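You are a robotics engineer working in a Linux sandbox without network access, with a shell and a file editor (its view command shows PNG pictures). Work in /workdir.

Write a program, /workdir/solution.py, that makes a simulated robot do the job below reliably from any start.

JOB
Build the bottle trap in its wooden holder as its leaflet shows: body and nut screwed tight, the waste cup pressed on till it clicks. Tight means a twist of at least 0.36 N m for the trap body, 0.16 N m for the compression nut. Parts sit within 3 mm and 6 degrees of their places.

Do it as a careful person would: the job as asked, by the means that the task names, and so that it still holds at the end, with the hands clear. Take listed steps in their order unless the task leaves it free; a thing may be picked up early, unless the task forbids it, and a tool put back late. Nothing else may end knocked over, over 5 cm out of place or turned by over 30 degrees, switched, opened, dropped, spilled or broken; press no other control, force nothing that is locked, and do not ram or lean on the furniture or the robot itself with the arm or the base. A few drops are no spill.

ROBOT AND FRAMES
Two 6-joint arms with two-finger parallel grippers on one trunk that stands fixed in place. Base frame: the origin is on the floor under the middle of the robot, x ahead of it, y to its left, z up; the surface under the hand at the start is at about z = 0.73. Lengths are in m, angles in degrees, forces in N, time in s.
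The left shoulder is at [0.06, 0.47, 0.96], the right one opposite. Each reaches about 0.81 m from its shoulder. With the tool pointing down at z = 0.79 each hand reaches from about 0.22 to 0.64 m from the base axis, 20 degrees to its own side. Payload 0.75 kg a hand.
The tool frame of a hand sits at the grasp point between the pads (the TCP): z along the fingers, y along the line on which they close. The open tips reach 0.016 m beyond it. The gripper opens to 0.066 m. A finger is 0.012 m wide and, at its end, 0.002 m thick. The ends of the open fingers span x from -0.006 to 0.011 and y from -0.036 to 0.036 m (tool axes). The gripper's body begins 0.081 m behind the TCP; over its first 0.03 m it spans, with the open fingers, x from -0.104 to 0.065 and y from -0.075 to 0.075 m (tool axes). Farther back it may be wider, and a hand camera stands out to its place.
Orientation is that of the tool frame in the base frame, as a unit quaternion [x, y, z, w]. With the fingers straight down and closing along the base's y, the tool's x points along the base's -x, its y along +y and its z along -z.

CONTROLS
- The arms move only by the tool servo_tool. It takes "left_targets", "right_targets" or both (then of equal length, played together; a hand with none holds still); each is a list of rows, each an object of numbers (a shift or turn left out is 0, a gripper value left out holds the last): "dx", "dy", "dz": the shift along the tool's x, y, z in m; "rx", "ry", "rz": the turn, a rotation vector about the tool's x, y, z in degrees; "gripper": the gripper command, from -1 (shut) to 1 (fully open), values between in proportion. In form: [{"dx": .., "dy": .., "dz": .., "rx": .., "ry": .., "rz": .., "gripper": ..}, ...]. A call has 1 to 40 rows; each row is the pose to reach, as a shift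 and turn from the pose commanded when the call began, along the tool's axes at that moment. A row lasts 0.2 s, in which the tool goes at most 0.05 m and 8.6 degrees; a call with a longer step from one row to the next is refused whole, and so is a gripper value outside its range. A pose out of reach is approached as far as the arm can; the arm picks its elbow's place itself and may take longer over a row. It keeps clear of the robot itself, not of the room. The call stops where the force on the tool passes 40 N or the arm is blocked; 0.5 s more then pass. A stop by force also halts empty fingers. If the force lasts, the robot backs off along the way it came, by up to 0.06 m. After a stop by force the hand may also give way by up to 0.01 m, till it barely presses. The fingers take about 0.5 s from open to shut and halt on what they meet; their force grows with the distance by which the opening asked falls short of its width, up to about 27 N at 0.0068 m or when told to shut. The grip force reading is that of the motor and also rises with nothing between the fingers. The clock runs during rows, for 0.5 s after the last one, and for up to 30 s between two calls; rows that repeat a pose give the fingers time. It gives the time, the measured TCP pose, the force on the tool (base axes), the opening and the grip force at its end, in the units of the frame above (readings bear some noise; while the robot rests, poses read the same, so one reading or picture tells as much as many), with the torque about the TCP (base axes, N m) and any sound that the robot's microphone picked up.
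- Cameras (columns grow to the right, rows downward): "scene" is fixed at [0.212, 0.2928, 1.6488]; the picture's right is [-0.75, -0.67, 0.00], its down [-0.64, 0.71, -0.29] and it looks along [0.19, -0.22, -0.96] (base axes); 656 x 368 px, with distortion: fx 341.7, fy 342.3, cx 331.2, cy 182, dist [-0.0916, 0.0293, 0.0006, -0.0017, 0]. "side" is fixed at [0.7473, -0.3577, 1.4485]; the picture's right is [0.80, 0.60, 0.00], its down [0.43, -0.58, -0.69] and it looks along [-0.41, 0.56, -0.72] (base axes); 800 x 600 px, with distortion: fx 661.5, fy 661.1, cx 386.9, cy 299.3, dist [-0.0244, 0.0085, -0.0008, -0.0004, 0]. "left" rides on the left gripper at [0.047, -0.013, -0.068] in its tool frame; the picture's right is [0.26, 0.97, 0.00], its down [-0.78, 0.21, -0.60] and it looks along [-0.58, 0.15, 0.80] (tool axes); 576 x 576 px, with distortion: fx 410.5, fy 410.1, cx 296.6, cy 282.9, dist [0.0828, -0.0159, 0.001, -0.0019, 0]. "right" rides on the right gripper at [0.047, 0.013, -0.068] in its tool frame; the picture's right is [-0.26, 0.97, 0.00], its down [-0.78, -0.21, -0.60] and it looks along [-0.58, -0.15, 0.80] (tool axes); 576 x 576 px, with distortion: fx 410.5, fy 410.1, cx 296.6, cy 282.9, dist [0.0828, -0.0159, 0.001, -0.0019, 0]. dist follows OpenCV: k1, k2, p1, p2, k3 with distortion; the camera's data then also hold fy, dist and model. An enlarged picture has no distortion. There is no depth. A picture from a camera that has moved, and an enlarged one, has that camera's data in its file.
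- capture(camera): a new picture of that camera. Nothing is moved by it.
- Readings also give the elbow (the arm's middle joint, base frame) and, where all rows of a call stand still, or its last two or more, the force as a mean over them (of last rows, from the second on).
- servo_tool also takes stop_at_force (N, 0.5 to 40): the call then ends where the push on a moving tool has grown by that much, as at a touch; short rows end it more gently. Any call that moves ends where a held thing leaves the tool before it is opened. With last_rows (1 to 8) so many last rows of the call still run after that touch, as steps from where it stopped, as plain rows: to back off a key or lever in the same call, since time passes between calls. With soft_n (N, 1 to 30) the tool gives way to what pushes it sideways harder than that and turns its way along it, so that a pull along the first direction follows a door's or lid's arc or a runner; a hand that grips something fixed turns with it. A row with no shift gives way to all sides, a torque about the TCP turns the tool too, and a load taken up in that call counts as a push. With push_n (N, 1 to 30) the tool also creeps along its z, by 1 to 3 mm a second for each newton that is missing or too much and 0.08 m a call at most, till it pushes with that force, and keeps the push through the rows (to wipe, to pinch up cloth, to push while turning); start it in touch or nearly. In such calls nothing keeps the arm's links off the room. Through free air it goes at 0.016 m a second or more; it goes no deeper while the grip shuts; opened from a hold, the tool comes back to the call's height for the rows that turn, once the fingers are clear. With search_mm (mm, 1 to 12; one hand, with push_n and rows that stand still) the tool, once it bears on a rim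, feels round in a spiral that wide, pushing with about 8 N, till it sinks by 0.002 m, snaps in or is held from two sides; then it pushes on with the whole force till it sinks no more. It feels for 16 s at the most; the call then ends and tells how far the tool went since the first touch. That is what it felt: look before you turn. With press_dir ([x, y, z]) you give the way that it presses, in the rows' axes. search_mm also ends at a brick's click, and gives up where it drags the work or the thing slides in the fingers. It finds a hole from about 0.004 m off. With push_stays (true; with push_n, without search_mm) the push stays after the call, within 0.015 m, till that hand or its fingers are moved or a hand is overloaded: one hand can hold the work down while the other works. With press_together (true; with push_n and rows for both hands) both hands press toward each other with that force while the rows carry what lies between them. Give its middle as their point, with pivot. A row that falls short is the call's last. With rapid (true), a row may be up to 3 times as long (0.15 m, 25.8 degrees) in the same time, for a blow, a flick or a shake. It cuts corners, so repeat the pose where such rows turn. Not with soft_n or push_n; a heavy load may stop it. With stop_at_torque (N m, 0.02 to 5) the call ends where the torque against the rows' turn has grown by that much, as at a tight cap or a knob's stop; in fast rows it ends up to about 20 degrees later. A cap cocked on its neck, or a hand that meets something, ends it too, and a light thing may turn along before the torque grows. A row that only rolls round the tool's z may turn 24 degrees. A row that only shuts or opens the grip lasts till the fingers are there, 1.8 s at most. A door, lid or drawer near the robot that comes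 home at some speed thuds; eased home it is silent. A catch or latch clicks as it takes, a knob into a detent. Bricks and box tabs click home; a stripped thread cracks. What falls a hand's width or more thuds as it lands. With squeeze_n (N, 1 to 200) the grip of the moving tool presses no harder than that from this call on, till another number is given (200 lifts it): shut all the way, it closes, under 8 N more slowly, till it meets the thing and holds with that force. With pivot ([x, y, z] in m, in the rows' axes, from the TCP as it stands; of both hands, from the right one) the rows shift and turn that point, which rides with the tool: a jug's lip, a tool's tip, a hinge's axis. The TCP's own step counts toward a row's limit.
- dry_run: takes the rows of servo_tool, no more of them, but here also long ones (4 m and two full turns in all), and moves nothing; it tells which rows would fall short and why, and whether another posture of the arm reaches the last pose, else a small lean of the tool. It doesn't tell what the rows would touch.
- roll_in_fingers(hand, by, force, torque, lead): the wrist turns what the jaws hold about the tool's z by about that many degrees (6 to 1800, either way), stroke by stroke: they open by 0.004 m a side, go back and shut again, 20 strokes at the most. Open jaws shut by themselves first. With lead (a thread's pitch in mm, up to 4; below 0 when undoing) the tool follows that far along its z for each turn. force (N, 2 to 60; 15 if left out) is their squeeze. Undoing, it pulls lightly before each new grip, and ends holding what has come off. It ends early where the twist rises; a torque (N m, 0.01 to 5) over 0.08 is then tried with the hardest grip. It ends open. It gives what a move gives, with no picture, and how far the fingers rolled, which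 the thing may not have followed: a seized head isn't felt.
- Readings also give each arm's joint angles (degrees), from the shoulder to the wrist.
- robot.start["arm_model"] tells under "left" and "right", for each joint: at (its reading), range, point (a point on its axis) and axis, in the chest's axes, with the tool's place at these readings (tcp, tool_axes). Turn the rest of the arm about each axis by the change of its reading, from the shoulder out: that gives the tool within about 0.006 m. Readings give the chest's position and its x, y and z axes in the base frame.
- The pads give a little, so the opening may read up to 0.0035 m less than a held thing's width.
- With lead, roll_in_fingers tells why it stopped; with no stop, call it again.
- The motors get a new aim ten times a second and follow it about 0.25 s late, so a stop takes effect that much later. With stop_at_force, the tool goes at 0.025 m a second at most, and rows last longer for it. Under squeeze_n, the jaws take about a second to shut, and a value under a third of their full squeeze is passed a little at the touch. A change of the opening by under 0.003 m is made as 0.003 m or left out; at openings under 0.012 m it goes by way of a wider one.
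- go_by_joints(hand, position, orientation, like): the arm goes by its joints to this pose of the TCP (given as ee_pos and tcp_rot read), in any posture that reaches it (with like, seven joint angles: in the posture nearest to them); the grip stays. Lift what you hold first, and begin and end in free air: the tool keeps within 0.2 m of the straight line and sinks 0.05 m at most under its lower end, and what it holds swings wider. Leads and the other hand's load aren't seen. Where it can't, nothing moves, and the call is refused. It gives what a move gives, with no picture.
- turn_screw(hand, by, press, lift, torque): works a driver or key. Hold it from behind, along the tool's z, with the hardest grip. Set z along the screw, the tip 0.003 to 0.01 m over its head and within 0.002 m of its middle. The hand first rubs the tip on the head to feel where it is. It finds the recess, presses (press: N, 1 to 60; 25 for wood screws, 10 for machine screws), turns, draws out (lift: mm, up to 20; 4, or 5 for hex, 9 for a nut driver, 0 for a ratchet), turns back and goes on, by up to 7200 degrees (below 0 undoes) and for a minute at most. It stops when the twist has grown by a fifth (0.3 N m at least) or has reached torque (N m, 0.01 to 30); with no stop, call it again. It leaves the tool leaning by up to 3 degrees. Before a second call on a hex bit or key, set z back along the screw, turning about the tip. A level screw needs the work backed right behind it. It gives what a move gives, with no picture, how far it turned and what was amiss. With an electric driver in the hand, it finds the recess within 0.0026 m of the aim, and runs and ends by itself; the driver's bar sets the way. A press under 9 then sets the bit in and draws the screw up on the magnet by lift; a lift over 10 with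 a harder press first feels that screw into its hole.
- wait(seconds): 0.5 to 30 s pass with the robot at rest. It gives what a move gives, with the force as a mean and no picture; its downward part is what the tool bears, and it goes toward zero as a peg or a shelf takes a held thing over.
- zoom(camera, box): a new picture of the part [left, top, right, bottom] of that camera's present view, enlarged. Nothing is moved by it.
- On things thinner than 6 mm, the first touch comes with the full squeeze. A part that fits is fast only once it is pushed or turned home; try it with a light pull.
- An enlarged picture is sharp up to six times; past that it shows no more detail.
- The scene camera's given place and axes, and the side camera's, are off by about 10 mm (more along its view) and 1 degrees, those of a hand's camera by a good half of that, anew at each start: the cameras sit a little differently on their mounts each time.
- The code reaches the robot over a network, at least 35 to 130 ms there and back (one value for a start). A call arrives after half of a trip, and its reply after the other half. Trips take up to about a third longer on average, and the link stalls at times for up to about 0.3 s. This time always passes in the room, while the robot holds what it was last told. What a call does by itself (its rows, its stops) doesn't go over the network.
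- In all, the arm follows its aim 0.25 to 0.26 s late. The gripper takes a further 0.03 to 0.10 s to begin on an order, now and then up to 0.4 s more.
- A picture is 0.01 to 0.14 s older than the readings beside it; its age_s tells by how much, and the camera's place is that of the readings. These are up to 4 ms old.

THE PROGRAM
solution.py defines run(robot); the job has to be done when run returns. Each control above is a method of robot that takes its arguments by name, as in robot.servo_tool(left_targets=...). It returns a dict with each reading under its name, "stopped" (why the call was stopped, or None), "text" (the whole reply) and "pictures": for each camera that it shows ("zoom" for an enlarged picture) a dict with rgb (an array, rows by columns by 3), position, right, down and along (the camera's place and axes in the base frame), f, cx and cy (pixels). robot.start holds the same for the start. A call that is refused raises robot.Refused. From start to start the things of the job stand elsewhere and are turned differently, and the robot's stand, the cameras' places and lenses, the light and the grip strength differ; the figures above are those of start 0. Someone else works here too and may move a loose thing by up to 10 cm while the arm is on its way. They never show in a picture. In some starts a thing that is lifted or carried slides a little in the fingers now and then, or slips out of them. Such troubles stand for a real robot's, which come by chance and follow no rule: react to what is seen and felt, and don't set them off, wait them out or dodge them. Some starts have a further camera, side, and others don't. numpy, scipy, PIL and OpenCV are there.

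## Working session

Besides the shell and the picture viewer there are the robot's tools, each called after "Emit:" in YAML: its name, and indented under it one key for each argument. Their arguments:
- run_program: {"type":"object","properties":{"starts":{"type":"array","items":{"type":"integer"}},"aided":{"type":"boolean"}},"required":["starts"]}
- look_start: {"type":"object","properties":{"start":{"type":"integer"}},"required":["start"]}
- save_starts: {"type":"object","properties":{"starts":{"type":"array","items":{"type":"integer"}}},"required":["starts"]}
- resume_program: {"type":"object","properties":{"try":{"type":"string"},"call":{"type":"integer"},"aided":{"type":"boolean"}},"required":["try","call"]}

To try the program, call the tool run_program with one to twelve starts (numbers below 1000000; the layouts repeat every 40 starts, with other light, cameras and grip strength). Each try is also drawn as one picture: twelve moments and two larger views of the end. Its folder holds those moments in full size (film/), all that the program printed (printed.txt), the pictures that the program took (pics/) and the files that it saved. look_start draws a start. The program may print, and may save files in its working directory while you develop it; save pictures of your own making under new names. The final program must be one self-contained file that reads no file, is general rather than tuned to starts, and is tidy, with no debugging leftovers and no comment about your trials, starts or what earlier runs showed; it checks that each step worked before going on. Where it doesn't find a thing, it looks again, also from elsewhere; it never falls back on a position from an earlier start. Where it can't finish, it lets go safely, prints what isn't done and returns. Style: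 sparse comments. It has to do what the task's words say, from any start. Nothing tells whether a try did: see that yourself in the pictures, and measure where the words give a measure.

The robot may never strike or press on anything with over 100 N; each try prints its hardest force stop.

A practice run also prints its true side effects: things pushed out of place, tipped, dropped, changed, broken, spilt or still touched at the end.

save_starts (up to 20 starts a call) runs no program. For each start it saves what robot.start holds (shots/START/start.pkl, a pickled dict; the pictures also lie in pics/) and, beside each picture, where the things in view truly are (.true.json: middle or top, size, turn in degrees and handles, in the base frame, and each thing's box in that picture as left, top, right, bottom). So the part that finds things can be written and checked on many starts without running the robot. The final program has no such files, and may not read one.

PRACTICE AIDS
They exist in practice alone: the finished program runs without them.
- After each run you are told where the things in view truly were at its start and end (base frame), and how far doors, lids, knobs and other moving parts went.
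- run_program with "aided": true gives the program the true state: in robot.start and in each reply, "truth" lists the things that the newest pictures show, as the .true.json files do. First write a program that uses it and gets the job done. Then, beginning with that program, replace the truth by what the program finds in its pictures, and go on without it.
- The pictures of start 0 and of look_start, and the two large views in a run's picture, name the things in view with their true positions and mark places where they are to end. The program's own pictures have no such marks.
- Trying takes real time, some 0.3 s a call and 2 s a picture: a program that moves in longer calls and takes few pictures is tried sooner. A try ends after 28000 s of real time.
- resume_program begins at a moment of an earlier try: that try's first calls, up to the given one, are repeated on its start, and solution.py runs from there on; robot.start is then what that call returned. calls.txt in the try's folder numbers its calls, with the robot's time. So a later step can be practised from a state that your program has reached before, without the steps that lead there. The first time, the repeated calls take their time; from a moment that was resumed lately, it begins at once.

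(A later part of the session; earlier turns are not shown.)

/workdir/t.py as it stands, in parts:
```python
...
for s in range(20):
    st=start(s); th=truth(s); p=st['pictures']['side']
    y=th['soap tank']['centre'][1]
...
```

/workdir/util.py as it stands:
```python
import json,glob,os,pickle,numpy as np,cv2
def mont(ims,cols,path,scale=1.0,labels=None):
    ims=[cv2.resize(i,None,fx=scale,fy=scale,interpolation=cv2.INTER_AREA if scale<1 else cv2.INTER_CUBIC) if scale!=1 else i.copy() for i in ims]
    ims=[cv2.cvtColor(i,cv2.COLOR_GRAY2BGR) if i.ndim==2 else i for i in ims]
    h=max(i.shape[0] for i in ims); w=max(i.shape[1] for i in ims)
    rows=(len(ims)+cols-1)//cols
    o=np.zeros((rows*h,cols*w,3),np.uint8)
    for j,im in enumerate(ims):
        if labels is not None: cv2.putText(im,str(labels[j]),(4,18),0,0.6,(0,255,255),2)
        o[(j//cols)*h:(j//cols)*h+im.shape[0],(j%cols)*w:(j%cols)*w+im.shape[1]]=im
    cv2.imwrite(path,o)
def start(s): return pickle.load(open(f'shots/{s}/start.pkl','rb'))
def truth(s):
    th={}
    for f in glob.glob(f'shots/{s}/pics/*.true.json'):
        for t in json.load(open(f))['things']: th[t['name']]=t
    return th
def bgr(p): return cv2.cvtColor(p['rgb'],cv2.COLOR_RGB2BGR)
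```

Emit:
run_program:
  starts: [0]

```text
start 0: the program ran to its end; ended at 22 s after 16 calls; force stops 0; side effects: none; picture: runs/003_start0/film.png
truly, at the start (base frame, m): trap bowl middle [0.604, 0.145, 0.76], turned -52.0 degrees; bowl seal middle [0.323, 0.187, 0.746], turned -105.0 degrees; inlet tube middle [0.454, -0.108, 0.782], turned 43.0 degrees; tube seal middle [0.302, 0.109, 0.747], turned -105.0 degrees; basket strainer middle [0.411, 0.327, 0.744], turned 158.0 degrees; trap body middle [0.558, 0.31, 0.756], turned 165.0 degrees; compression nut middle [0.421, 0.006, 0.742], turned 73.0 degrees; waste cup middle [0.334, -0.065, 0.749], turned 102.0 degrees; soap tank middle [0.31, 0.41, 0.753], turned -90.0 degrees; drip dish middle [0.395, 0.41, 0.738], turned -90.0 degrees; bristle head middle [0.49, 0.41, 0.749], turned -90.0 degrees; tube stand middle [0.525, -0.035, 0.747], turned -90.0 degrees; tank cap middle [0.565, 0.41, 0.739], turned -90.0 degrees; seal rest middle [0.314, 0.153, 0.737], turned -15.0 degrees
truly, at the end (base frame, m): trap bowl middle [0.604, 0.145, 0.76], turned -52.0 degrees; bowl seal middle [0.323, 0.187, 0.746], turned -105.0 degrees; inlet tube middle [0.454, -0.108, 0.782], turned 43.0 degrees; tube seal middle [0.302, 0.109, 0.747], turned -105.0 degrees; basket strainer middle [0.411, 0.327, 0.744], turned 158.0 degrees; trap body middle [0.558, 0.31, 0.756], turned 165.0 degrees; compression nut middle [0.421, 0.006, 0.742], turned 73.0 degrees; waste cup middle [0.334, -0.065, 0.749], turned 102.0 degrees; plate divider middle [0.375, -0.48, 0.778], turned -90.0 degrees; plate divider middle [0.415, -0.48, 0.778], turned -90.0 degrees; plate divider middle [0.455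, -0.48, 0.778], turned -90.0 degrees; tube stand middle [0.525, -0.035, 0.747], turned -90.0 degrees; plate divider middle [0.495, -0.48, 0.778], turned -90.0 degrees; divider block middle [0.455, -0.48, 0.741], turned -90.0 degrees; seal rest middle [0.314, 0.153, 0.737], turned -15.0 degrees; trap leaflet middle [0.778, 0.115, 0.863], turned -90.0 degrees
torque', 'right_grip_width', 'right_gripper_force', 'right_joint angles', 'right_elbow', "left joints allow a turn about the tool's z of", 'chest position', 'chest axes']
time_s: 19.1
left_ee_pos: [0.4983, 0.1202, 0.9897]
left_tcp_rot: [0.639, 0.76, 0.082, 0.088]
left_wrist_force: [-8.6, 7.9, -5.6]
left_mean force: [-9.25, 8.02, -5.06]
left_torque: [-0.14, -0.31, -0.04]
left_grip_width: 0.0331
left_gripper_force: 0.1
left_joint angles: [42.0, 36.5, 0.0, 50.0, -9.7, 83.7, -37.9]
left_elbow: [0.228, 0.318, 1.166]
right_ee_pos: [0.2995, -0.4002, 0.9943]
right_tcp_rot: [-0.001, 1.0, -0.002, -0.011]
right_wrist_force: [4.5, 1.2, -0.3]
right_mean force: [4.45, 1.47, -0.7]
right_torque: [0.01, 0.01, -0.04]
right_grip_width: 0.0659
right_gripper_force: 0.1
right_joint angles: [16.1, -18.3, 0.0, 121.7, 0.2, 77.9, 16.0]
right_elbow: [0.024, -0.4812, 1.2641]
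left joints allow a turn about the tool's z of: [130.0, -210.0]
chest position: [-0.0, 0.0002, 0.96]
chest axes: [[1.0, 0.0, 0.0], [0.0, 1.0, 0.0], [0.0, 0.0, 1.0]]
== cap 0.59 s ['left'] ['stopped', 'taken']
taken
== roll 1.05 s [] ['stopped', 'time_s', 'left_ee_pos', 'left_tcp_rot', 'left_wrist_force', 'left_mean force', 'left_torque', 'left_grip_width', 'left_gripper_force', 'left_joint angles', 'left_elbow', 'right_ee_pos', 'right_tcp_rot', 'right_wrist_force', 'right_mean force', 'right_torque', 'right_grip_width', 'right_gripper_force', 'right_joint angles', 'right_elbow', 'chest position', 'chest axes', 'fingers rolled', 'strokes']
time_s: 22.1
left_ee_pos: [0.4991, 0.1206, 0.9902]
left_tcp_rot: [0.639, 0.76, 0.084, 0.089]
left_wrist_force: [-1.8, 2.0, -1.1]
left_mean force: [-2.43, 2.38, -1.15]
left_torque: [0.04, -0.07, 0.01]
left_grip_width: 0.0
left_gripper_force: 0.2
left_joint angles: [42.0, 36.6, 0.0, 49.9, -10.0, 83.7, -37.9]
left_elbow: [0.2281, 0.318, 1.165]
right_ee_pos: [0.2994, -0.4002, 0.9943]
right_tcp_rot: [-0.001, 1.0, -0.002, -0.011]
right_wrist_force: [3.7, 1.0, -1.3]
right_mean force: [3.99, 1.31, -0.47]
right_torque: [0.05, -0.05, 0.0]
right_grip_width: 0.0659
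right_gripper_force: 0.0
right_joint angles: [16.1, -18.4, 0.0, 121.8, 0.2, 77.9, 16.0]
right_elbow: [0.023, -0.481, 1.2631]
chest position: [-0.0, 0.0002, 0.96]
chest axes: [[1.0, 0.0, 0.0], [0.0, 1.0, 0.0], [0.0, 0.0, 1.0]]
fingers rolled: 0.0
strokes: 0
stopped: the jaws are shut, and hold nothing
== zoom 0.56 s ['zoom'] ['stopped', '4.64 times; it has an f, cx and cy of its own']
4.64 times; it has an f, cx and cy of its own
```

```bash
cd /workdir; cat runs/002*/printed.txt | grep -v -E "^(right_(wrist|torque|grip|elbow)|chest)"; ls runs/002*/pics
```

```text
cat: 'runs/002*/printed.txt': No such file or directory
ls: cannot access 'runs/002*/pics': No such file or directory
```

```bash
cd /workdir; cat runs/003*/printed.txt | grep -v -E "^(right_|chest|left_elbow)" | cut -c1-400 | head -120; ls runs/003*/pics; cat runs/003*/calls.txt | cut -c1-200; ls
```

```text
/workdir/runs/003_start0 ['.link', 'solution.py', 'printed.txt', 'pics'] 2
== servo 0.59 s [] ['stopped', 'time_s', 'left_ee_pos', 'left_tcp_rot', 'left_wrist_force', 'left_torque', 'left_grip_width', 'left_gripper_force', 'left_joint angles', 'left_elbow', 'right_ee_pos', 'right_tcp_rot', 'right_wrist_force', 'right_torque', 'right_grip_width', 'right_gripper_force', 'right_joint angles', 'right_elbow', "left joints allow a turn about the tool's z of", 'chest position',
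time_s: 1.2
left_ee_pos: [0.3992, 0.317, 0.9846]
left_tcp_rot: [0.001, 1.0, -0.002, 0.003]
left_wrist_force: [1.1, -0.3, 5.6]
left_torque: [0.11, 0.33, 0.03]
left_grip_width: 0.0659
left_gripper_force: 0.1
left_joint angles: [24.2, 3.9, 0.0, 99.8, 0.1, 76.0, 24.1]
left joints allow a turn about the tool's z of: [200.0, -150.0]
== servo0 0.35 s [] ['stopped', 'time_s', 'left_ee_pos', 'left_tcp_rot', 'left_wrist_force', 'left_mean force', 'left_torque', 'left_grip_width', 'left_gripper_force', 'left_joint angles', 'left_elbow', 'right_ee_pos', 'right_tcp_rot', 'right_wrist_force', 'right_mean force', 'right_torque', 'right_grip_width', 'right_gripper_force', 'right_joint angles', 'right_elbow', "left joints allow a turn a
time_s: 1.9
left_ee_pos: [0.3991, 0.3171, 0.9843]
left_tcp_rot: [0.001, 1.0, -0.002, 0.002]
left_wrist_force: [1.6, -1.4, 5.2]
left_mean force: [1.25, -1.01, 6.08]
left_torque: [0.11, 0.32, 0.03]
left_grip_width: 0.0659
left_gripper_force: 0.1
left_joint angles: [24.2, 3.9, 0.0, 99.9, 0.1, 76.0, 24.1]
left joints allow a turn about the tool's z of: [200.0, -150.0]
== wait 0.64 s [] ['stopped', 'time_s', 'left_ee_pos', 'left_tcp_rot', 'left_wrist_force', 'left_mean force', 'left_torque', 'left_grip_width', 'left_gripper_force', 'left_joint angles', 'left_elbow', 'right_ee_pos', 'right_tcp_rot', 'right_wrist_force', 'right_mean force', 'right_torque', 'right_grip_width', 'right_gripper_force', 'right_joint angles', 'right_elbow', 'chest position', 'chest axes
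time_s: 3.5
left_ee_pos: [0.3991, 0.3174, 0.9839]
left_tcp_rot: [0.001, 1.0, -0.001, 0.002]
left_wrist_force: [0.3, -0.6, 5.3]
left_mean force: [0.58, -0.82, 5.4]
left_torque: [0.11, 0.31, 0.05]
left_grip_width: 0.0659
left_gripper_force: 0.0
left_joint angles: [24.2, 3.9, 0.0, 99.9, 0.1, 76.0, 24.1]
== cap 0.6 s ['left'] ['stopped', 'taken']
taken
== dry 0.11 s [] ['stopped', 'left hand would fall short']
left hand would fall short: row 1 (row 1: the arm is stretched; short by 0.198 m and 0.0 degrees; no clear posture reaches the last pose from here)
== dry 0.07 s [] ['stopped', 'every row is in reach']
every row is in reach
== gbj 1.37 s [] ['stopped', 'time_s', 'left_ee_pos', 'left_tcp_rot', 'left_wrist_force', 'left_torque', 'left_grip_width', 'left_gripper_force', 'left_joint angles', 'left_elbow', 'right_ee_pos', 'right_tcp_rot', 'right_wrist_force', 'right_torque', 'right_grip_width', 'right_gripper_force', 'right_joint angles', 'right_elbow', 'chest position', 'chest axes']
time_s: 5.7
left_ee_pos: [0.3989, 0.3175, 0.9834]
left_tcp_rot: [0.0, 1.0, -0.001, 0.001]
left_wrist_force: [-0.6, 0.8, 4.2]
left_torque: [0.11, 0.27, 0.04]
left_grip_width: 0.0659
left_gripper_force: 0.0
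left_joint angles: [24.2, 3.9, 0.0, 100.0, 0.1, 76.0, 24.1]
== gbj 0.79 s [] ['stopped', 'time_s', 'left_ee_pos', 'left_tcp_rot', 'left_wrist_force', 'left_torque', 'left_grip_width', 'left_gripper_force', 'left_joint angles', 'left_elbow', 'right_ee_pos', 'right_tcp_rot', 'right_wrist_force', 'right_torque', 'right_grip_width', 'right_gripper_force', 'right_joint angles', 'right_elbow', 'chest position', 'chest axes']
time_s: 7.4
left_ee_pos: [0.4987, 0.1216, 0.9922]
left_tcp_rot: [0.001, 0.993, 0.005, 0.121]
left_wrist_force: [-16.2, 15.2, -7.1]
left_torque: [-0.27, -0.2, -0.11]
left_grip_width: 0.0659
left_gripper_force: 0.1
left_joint angles: [41.9, 36.3, 0.0, 50.1, -9.7, 83.8, 42.0]
== cap 0.55 s ['left'] ['stopped', 'taken']
taken
== servo40 2.9 s [] ['stopped', 'time_s', 'left_ee_pos', 'left_tcp_rot', 'left_wrist_force', 'left_torque', 'left_grip_width', 'left_gripper_force', 'left_joint angles', 'left_elbow', 'right_ee_pos', 'right_tcp_rot', 'right_wrist_force', 'right_torque', 'right_grip_width', 'right_gripper_force', 'right_joint angles', 'right_elbow', "left joints allow a turn about the tool's z of", 'chest position'
time_s: 16.0
left_ee_pos: [0.4994, 0.1203, 0.9896]
left_tcp_rot: [0.639, 0.76, 0.084, 0.09]
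left_wrist_force: [-9.8, 8.6, -3.5]
left_torque: [-0.16, -0.27, -0.05]
left_grip_width: 0.0659
left_gripper_force: 0.2
left_joint angles: [42.1, 36.5, 0.0, 50.1, -10.0, 83.4, -37.8]
left joints allow a turn about the tool's z of: [130.0, -210.0]
== shut 0.58 s [] ['stopped', 'time_s', 'left_ee_pos', 'left_tcp_rot', 'left_wrist_force', 'left_mean force', 'left_torque', 'left_grip_width', 'left_gripper_force', 'left_joint angles', 'left_elbow', 'right_ee_pos', 'right_tcp_rot', 'right_wrist_force', 'right_mean force', 'right_torque', 'right_grip_width', 'right_gripper_force', 'right_joint angles', 'right_elbow', "left joints allow a turn abo
time_s: 17.2
left_ee_pos: [0.4985, 0.1207, 0.9894]
left_tcp_rot: [0.639, 0.76, 0.083, 0.088]
left_wrist_force: [-14.4, 12.7, -6.1]
left_mean force: [-14.04, 12.33, -6.22]
left_torque: [-0.16, -0.29, -0.03]
left_grip_width: 0.0
left_gripper_force: 18.5
left_joint angles: [42.0, 36.5, 0.0, 50.1, -9.9, 83.6, -37.9]
left joints allow a turn about the tool's z of: [130.0, -210.0]
== cap 0.55 s ['left'] ['stopped', 'taken']
taken
== half 0.75 s [] ['stopped', 'time_s', 'left_ee_pos', 'left_tcp_rot', 'left_wrist_force', 'left_mean force', 'left_torque', 'left_grip_width', 'left_gripper_force', 'left_joint angles', 'left_elbow', 'right_ee_pos', 'right_tcp_rot', 'right_wrist_force', 'right_mean force', 'right_torque', 'right_grip_width', 'right_gripper_force', 'right_joint angles', 'right_elbow', "left joints allow a turn abo
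time_s: 19.1
left_ee_pos: [0.4983, 0.1202, 0.9897]
left_tcp_rot: [0.639, 0.76, 0.082, 0.088]
left_wrist_force: [-8.6, 7.9, -5.6]
left_mean force: [-9.25, 8.02, -5.06]
left_torque: [-0.14, -0.31, -0.04]
left_grip_width: 0.0331
left_gripper_force: 0.1
left_joint angles: [42.0, 36.5, 0.0, 50.0, -9.7, 83.7, -37.9]
left joints allow a turn about the tool's z of: [130.0, -210.0]
== cap 0.59 s ['left'] ['stopped', 'taken']
taken
== roll 1.05 s [] ['stopped', 'time_s', 'left_ee_pos', 'left_tcp_rot', 'left_wrist_force', 'left_mean force', 'left_torque', 'left_grip_width', 'left_gripper_force', 'left_joint angles', 'left_elbow', 'right_ee_pos', 'right_tcp_rot', 'right_wrist_force', 'right_mean force', 'right_torque', 'right_grip_width', 'right_gripper_force', 'right_joint angles', 'right_elbow', 'chest position', 'chest axes
time_s: 22.1
left_ee_pos: [0.4991, 0.1206, 0.9902]
left_tcp_rot: [0.639, 0.76, 0.084, 0.089]
left_wrist_force: [-1.8, 2.0, -1.1]
left_mean force: [-2.43, 2.38, -1.15]
left_torque: [0.04, -0.07, 0.01]
left_grip_width: 0.0
left_gripper_force: 0.2
left_joint angles: [42.0, 36.6, 0.0, 49.9, -10.0, 83.7, -37.9]
fingers rolled: 0.0
strokes: 0
stopped: the jaws are shut, and hold nothing
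== zoom 0.56 s ['zoom'] ['stopped', '4.64 times; it has an f, cx and cy of its own']
4.64 times; it has an f, cx and cy of its own
000_left.json
000_left.png
000_right.json
000_right.png
000_scene.json
000_scene.png
000_side.json
000_side.png
004_left.json
004_left.png
010_left.json
010_left.png
014_left.json
014_left.png
016_left.json
016_left.png
019_zoom.json
019_zoom.png
1 1.2 s servo_tool
2 1.9 s servo_tool
3 3.5 s wait
4 3.5 s capture
5 3.6 s dry_run
6 3.6 s dry_run
7 5.7 s go_by_joints
8 7.4 s go_by_joints
9 7.5 s capture
10 16.0 s servo_tool
11 17.2 s servo_tool
12 17.2 s capture
13 19.1 s servo_tool
14 19.1 s capture
15 22.1 s roll_in_fingers
16 22.1 s zoom
pics
rect.py
runs
shots
solution.py
start0
summ.py
t.py
util.py
v
```

```bash
cd /workdir; python3 -c "
from util import *
mont([cv2.imread(f'runs/003_start0/pics/{n}_left.png') for n in ('004','010','014','016')],2,'v/a.png')"
```

```text
(no output)
```

View /workdir/v/a.png

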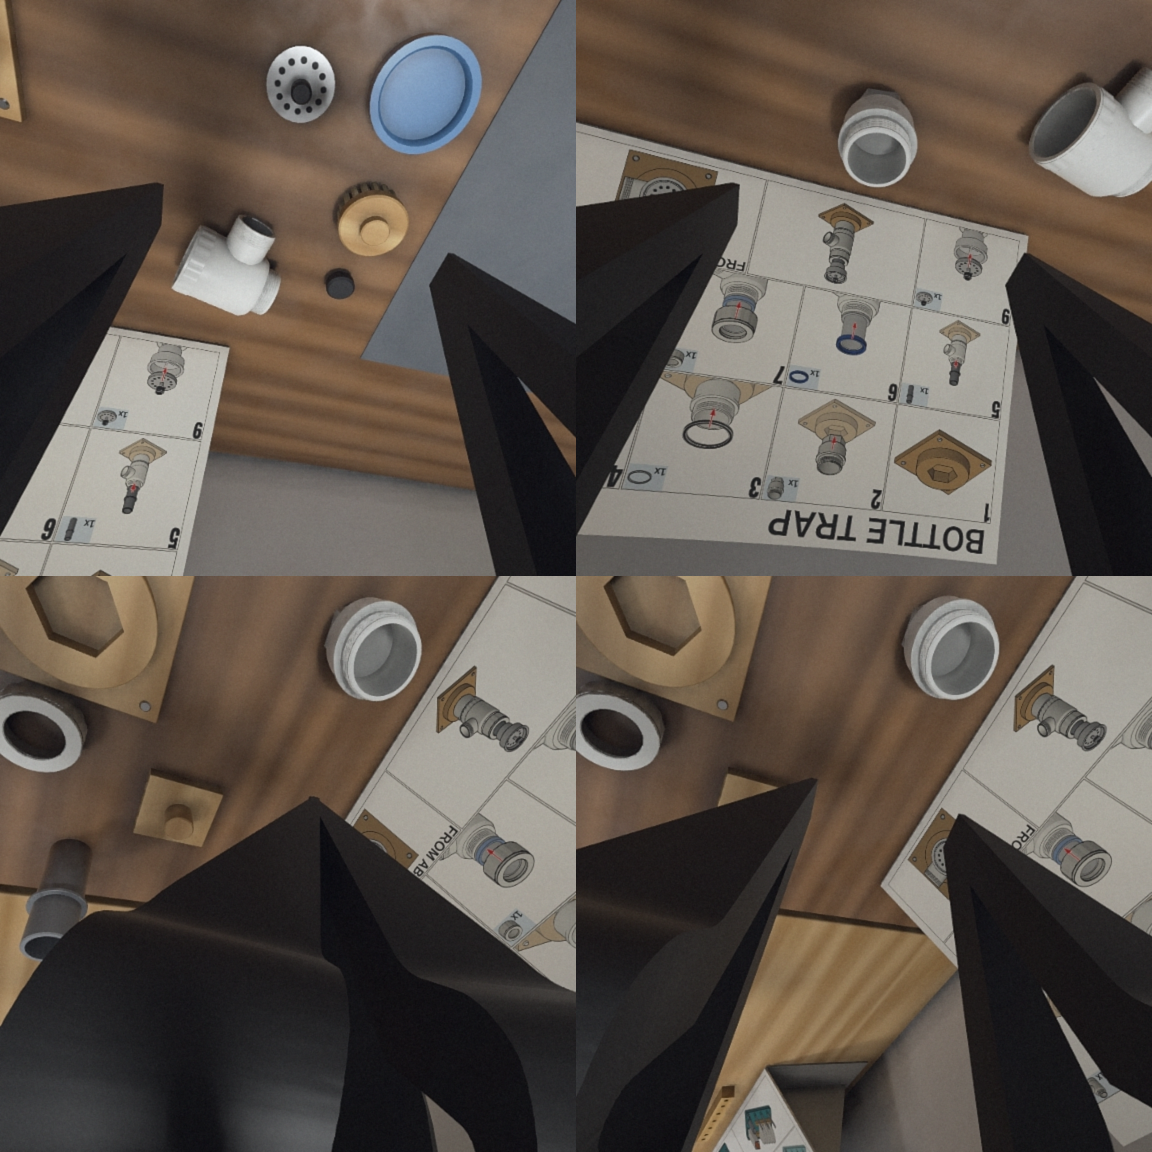

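```bash
mkdir -p /workdir/dev && cd /workdir && cat > dev/base.py <<'EOF'
import numpy as np, pickle, time, os
from scipy.spatial.transform import Rotation as Rot
def pose(R=np.eye(3),p=(0,0,0)):
    T=np.eye(4); T[:3,:3]=R; T[:3,3]=p; return T
def rot(v): return Rot.from_rotvec(v).as_matrix()
def rvec(R): return Rot.from_matrix(R).as_rotvec()
inv=np.linalg.inv
class Log:
    """Robot proxy that keeps every call."""
    def __init__(s,robot):
        s.r=robot; s.start=robot.start; s.Refused=robot.Refused; s.f=open('log.pkl','wb'); s.n=0
        s.put('start',{},robot.start)
    def put(s,name,kw,r):
        d={k:v for k,v in r.items()}
        if 'pictures' in d:
            import cv2
            d['pictures']={c:{**{a:b for a,b in p.items() if a!='rgb'},'png':cv2.imencode('.png',p['rgb'],[cv2.IMWRITE_PNG_COMPRESSION,1])[1]} for c,p in d['pictures'].items()}
        pickle.dump((s.n,name,kw,d),s.f); s.f.flush()
    def note(s,**kw): pickle.dump((s.n,'note',kw,{}),s.f); s.f.flush()
    def __getattr__(s,name):
        def call(**kw):
            s.n+=1
            r=getattr(s.r,name)(**kw); s.put(name,kw,r); return r
        return call
def readlog(run):
    import glob,cv2
    f=open(glob.glob(f'/workdir/runs/{run}*/log.pkl')[0],'rb'); out=[]
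    while True:
        try: e=pickle.load(f)
        except Exception: break
        for p in e[3].get('pictures',{}).values(): p['rgb']=cv2.imdecode(p.pop('png'),1)
        out.append(e)
    return out
def reading(r,h): return pose(Rot.from_quat(r[h+'_tcp_rot']).as_matrix(),r[h+'_ee_pos'])
class Kin:
    def __init__(s,m,chest=(0,0,0.96)):
        k=[0,1,3,4,5,6]
        s.at=np.radians(m['at'])[k]; s.pt=np.array(m['point'])[k]+chest; s.ax=np.array(m['axis'])[k]; s.ax/=np.linalg.norm(s.ax,axis=1)[:,None]
        s.rng=np.radians(m['range'])[k]
        s.T0=pose(Rot.from_matrix(np.array(m['tool_axes']).T).as_matrix(),np.array(m['tcp'])+chest)
    def fk(s,q,full=False):
        T=np.eye(4); P=[];A=[]
        for i in range(6):
            P.append(T[:3,:3]@s.pt[i]+T[:3,3]); A.append(T[:3,:3]@s.ax[i])
            R=rot(s.ax[i]*(q[i]-s.at[i])); T=T@pose(R,s.pt[i]-R@s.pt[i])
        T=T@s.T0
        if not full: return T
        P=np.array(P);A=np.array(A)
        return T,np.vstack([np.cross(A,T[:3,3]-P).T,A.T]),P,A
    def ik(s,T,q):
        q=np.array(q,float)
        for _ in range(60):
            F,J,_,_=s.fk(q,True)
            e=np.r_[T[:3,3]-F[:3,3],rvec(T[:3,:3]@F[:3,:3].T)]
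            if np.abs(e).max()<1e-6: return q
            d=np.linalg.solve(J.T@J+1e-6*np.eye(6),J.T@e); q+=d*min(1,0.3/np.abs(d).max())
        return None
def joints(r,h): return np.radians(r[h+'_joint angles'])[[0,1,3,4,5,6]]
DOWN=np.diag([-1.,1,-1])
def tool(yaw=0,tilt=0,az=None):
    """yaw: heading of -x tool; tilt: lean of the fingers toward azimuth az"""
    az=yaw if az is None else az
    a=np.radians(az)
    return rot(np.radians(tilt)*np.array([np.sin(a),-np.cos(a),0]))@rot([0,0,np.radians(yaw)])@DOWN
class Arm0:
    def __init__(s,robot,h):
        s.r=robot;s.h=h;s.last=robot.start;s.cmd=reading(robot.start,h);s.kin=Kin(robot.start['arm_model'][h])
    def rows(s,Ts,grip=None,**kw):
        out=[]
        for T in Ts:
            D=inv(s.cmd)@T; v=np.degrees(rvec(D[:3,:3]))
            row=dict(dx=D[0,3],dy=D[1,3],dz=D[2,3],rx=v[0],ry=v[1],rz=v[2]); row={k:float(x) for k,x in row.items()}
            if grip is not None: row['gripper']=grip
            out.append(row)
        s.last=s.r.servo_tool(**{s.h+'_targets':out},**kw); s.cmd=Ts[-1].copy(); s.r.note(hand=s.h,cmd=s.cmd)
        if s.last['stopped']: print('stopped',s.last['stopped'])
        return s.last
    def line(s,T,step=0.03,ang=7,hold=1,**kw):
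        A=s.cmd; v=rvec(T[:3,:3]@A[:3,:3].T); d=T[:3,3]-A[:3,3]
        n=max(1,int(np.ceil(max(np.linalg.norm(d)/step,np.degrees(np.linalg.norm(v))/ang))))
        Ts=[pose(rot(v*k/n)@A[:3,:3],A[:3,3]+d*k/n) for k in range(1,n+1)]+[T]*hold
        for i in range(0,len(Ts),40): r=s.rows(Ts[i:i+40],**kw)
        return r
    def go(s,T,like=None):
        kw={} if like is None else {'like':like}
        s.last=s.r.go_by_joints(hand=s.h,position=[float(x) for x in T[:3,3]],orientation=[float(x) for x in Rot.from_matrix(T[:3,:3]).as_quat()],**kw); s.cmd=T.copy(); s.r.note(hand=s.h,cmd=s.cmd)
        return s.last
    @property
    def T(s): return reading(s.last,s.h)
def project(p,X):
    P=np.asarray(X,float)-p['position']; a=P@p['along']; u=P@p['right']/a; v=P@p['down']/a
    k=p.get('dist',[0]*5); r2=u*u+v*v; d=1+k[0]*r2+k[1]*r2*r2
    return np.stack([p['f']*(u*d+2*k[2]*u*v+k[3]*(r2+2*u*u))+p['cx'],p.get('fy',p['f'])*(v*d+k[2]*(r2+2*v*v)+2*k[3]*u*v)+p['cy']],-1)
def zoom_at(robot,cam,p,X,times):
    h,w=p['rgb'].shape[:2]; u,v=project(p,X)
    a,b=w/times/2,h/times/2
    u=np.clip(u,a,w-a); v=np.clip(v,b,h-b)
    return robot.zoom(camera=cam,box=[float(u-a),float(v-b),float(u+a),float(v+b)])
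EOF
cat > solution.py <<'EOF'
import sys; sys.path.insert(0,'/workdir/dev')
from base import *
def run(robot):
    robot=Log(robot)
    th={t['name']:t for t in robot.start['truth']}
    L,R=Arm0(robot,'left'),Arm0(robot,'right')
    R.go(pose(tool(0),[0.3,-0.5,1.0])); L.go(pose(tool(0),[0.3,0.55,1.0]))
    H=np.array([0.43,0.085,0.75])
    pts=[H]+[th[n]['centre'] for n in ['trap bowl','bowl seal','trap body','inlet tube','tube seal','compression nut','waste cup','basket strainer','tube stand']]
    for cam in ('scene','side'):
        p=robot.capture(camera=cam)['pictures'][cam]
        for X in pts: zoom_at(robot,cam,p,X,6)
    # holder from many postures
    for A,az in ((L,-46),(R,56)):
        A.go(pose(tool(az),[0.3,0.3*np.sign(-az),1.0]))
        for yaw in (0,40,80,120,-40,-80,-120):
            for tilt,z in ((0,0.92),(25,0.88)):
                if A is R and tilt==0: tilt=30; z=0.96
                if A is R and tilt==25: tilt=45
                Rm=tool(az+yaw,tilt,az)
                d=0.02 if tilt==0 else 0.0
                p=H+Rm@np.array([0.02,0,-(z-0.75)])
                T=pose(Rm,p)
                q=A.kin.ik(T,joints(A.last,A.h))
                if q is None or q[2]<0.1: print('skip',A.h,yaw,tilt); continue
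                try: A.go(T,like=[float(x) for x in np.degrees(np.insert(q,2,0))])
                except robot.Refused as e: print('refused',e); continue
                robot.capture(camera=A.h)
        A.go(pose(tool(0),[0.3,0.5*np.sign(-az),1.0]))
    # leaflet
    L.go(pose(tool(-20,20),[0.5,0.2,1.0]))
    p=robot.capture(camera='left')['pictures']['left']
    for y in (0.25,0.15,0.05,-0.05):
        for x,z in ((0.72,0.79),(0.77,0.89)): zoom_at(robot,'left',p,[x,y,z],3)
EOF
```

```text
(no output)
```

Emit:
run_program:
  starts: [0]
  aided: true

```text
start 0: the program ran to its end; ended at 70 s after 94 calls; force stops 0; side effects: none; picture: runs/004_start0/film.png
truly, at the start (base frame, m): trap bowl middle [0.604, 0.145, 0.76], turned -52.0 degrees; bowl seal middle [0.323, 0.187, 0.746], turned -105.0 degrees; inlet tube middle [0.454, -0.108, 0.782], turned 43.0 degrees; tube seal middle [0.302, 0.109, 0.747], turned -105.0 degrees; basket strainer middle [0.411, 0.327, 0.744], turned 158.0 degrees; trap body middle [0.558, 0.31, 0.756], turned 165.0 degrees; compression nut middle [0.421, 0.006, 0.742], turned 73.0 degrees; waste cup middle [0.334, -0.065, 0.749], turned 102.0 degrees; soap tank middle [0.31, 0.41, 0.753], turned -90.0 degrees; drip dish middle [0.395, 0.41, 0.738], turned -90.0 degrees; bristle head middle [0.49, 0.41, 0.749], turned -90.0 degrees; tube stand middle [0.525, -0.035, 0.747], turned -90.0 degrees; tank cap middle [0.565, 0.41, 0.739], turned -90.0 degrees; seal rest middle [0.314, 0.153, 0.737], turned -15.0 degrees
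truly, at the end (base frame, m): trap bowl middle [0.604, 0.145, 0.76], turned -52.0 degrees; bowl seal middle [0.323, 0.187, 0.746], turned -105.0 degrees; inlet tube middle [0.454, -0.108, 0.782], turned 43.0 degrees; tube seal middle [0.302, 0.109, 0.747], turned -105.0 degrees; basket strainer middle [0.411, 0.327, 0.744], turned 158.0 degrees; trap body middle [0.558, 0.31, 0.756], turned 165.0 degrees; compression nut middle [0.421, 0.006, 0.742], turned 73.0 degrees; waste cup middle [0.334, -0.065, 0.749], turned 102.0 degrees; plate divider middle [0.375, -0.48, 0.778], turned -90.0 degrees; plate divider middle [0.415, -0.48, 0.778], turned -90.0 degrees; plate divider middle [0.455, -0.48, 0.778], turned -90.0 degrees; plate divider middle [0.495, -0.48, 0.778], turned -90.0 degrees; divider block middle [0.455, -0.48, 0.741], turned -90.0 degrees; plate divider middle [0.535, -0.48, 0.778], turned -90.0 degrees; seal rest middle [0.314, 0.153, 0.737], turned -15.0 degrees; bristle head middle [0.49, 0.41, 0.749], turned -90.0 degrees
```

```bash
cd /workdir; cat runs/004*/printed.txt; cat > t.py <<'EOF'
import sys; sys.path.insert(0,'dev')
from base import *; from util import *
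lg=readlog('004')
Z=[(n,bgr(d['pictures']['zoom'])) for n,name,kw,d in lg if name=='zoom']
C=[(n,bgr(list(d['pictures'].values())[0])) for n,name,kw,d in lg if name=='capture']
mont([z[1][:,150:650] for z in Z[10:20]],5,'v/a.png',0.75,labels=[z[0] for z in Z[10:20]])
mont([z[1][::-1,::-1] for z in Z[20:]],4,'v/b.png',0.7)
mont([c[1] for c in C[2:]],7,'v/c.png',0.42,labels=[c[0] for c in C[2:]])
mont([z[1][:,144:512] for z in Z[:10]],5,'v/d.png',1,labels=[z[0] for z in Z[:10]])
EOF
python3 t.py
```

```text
(no output)
```

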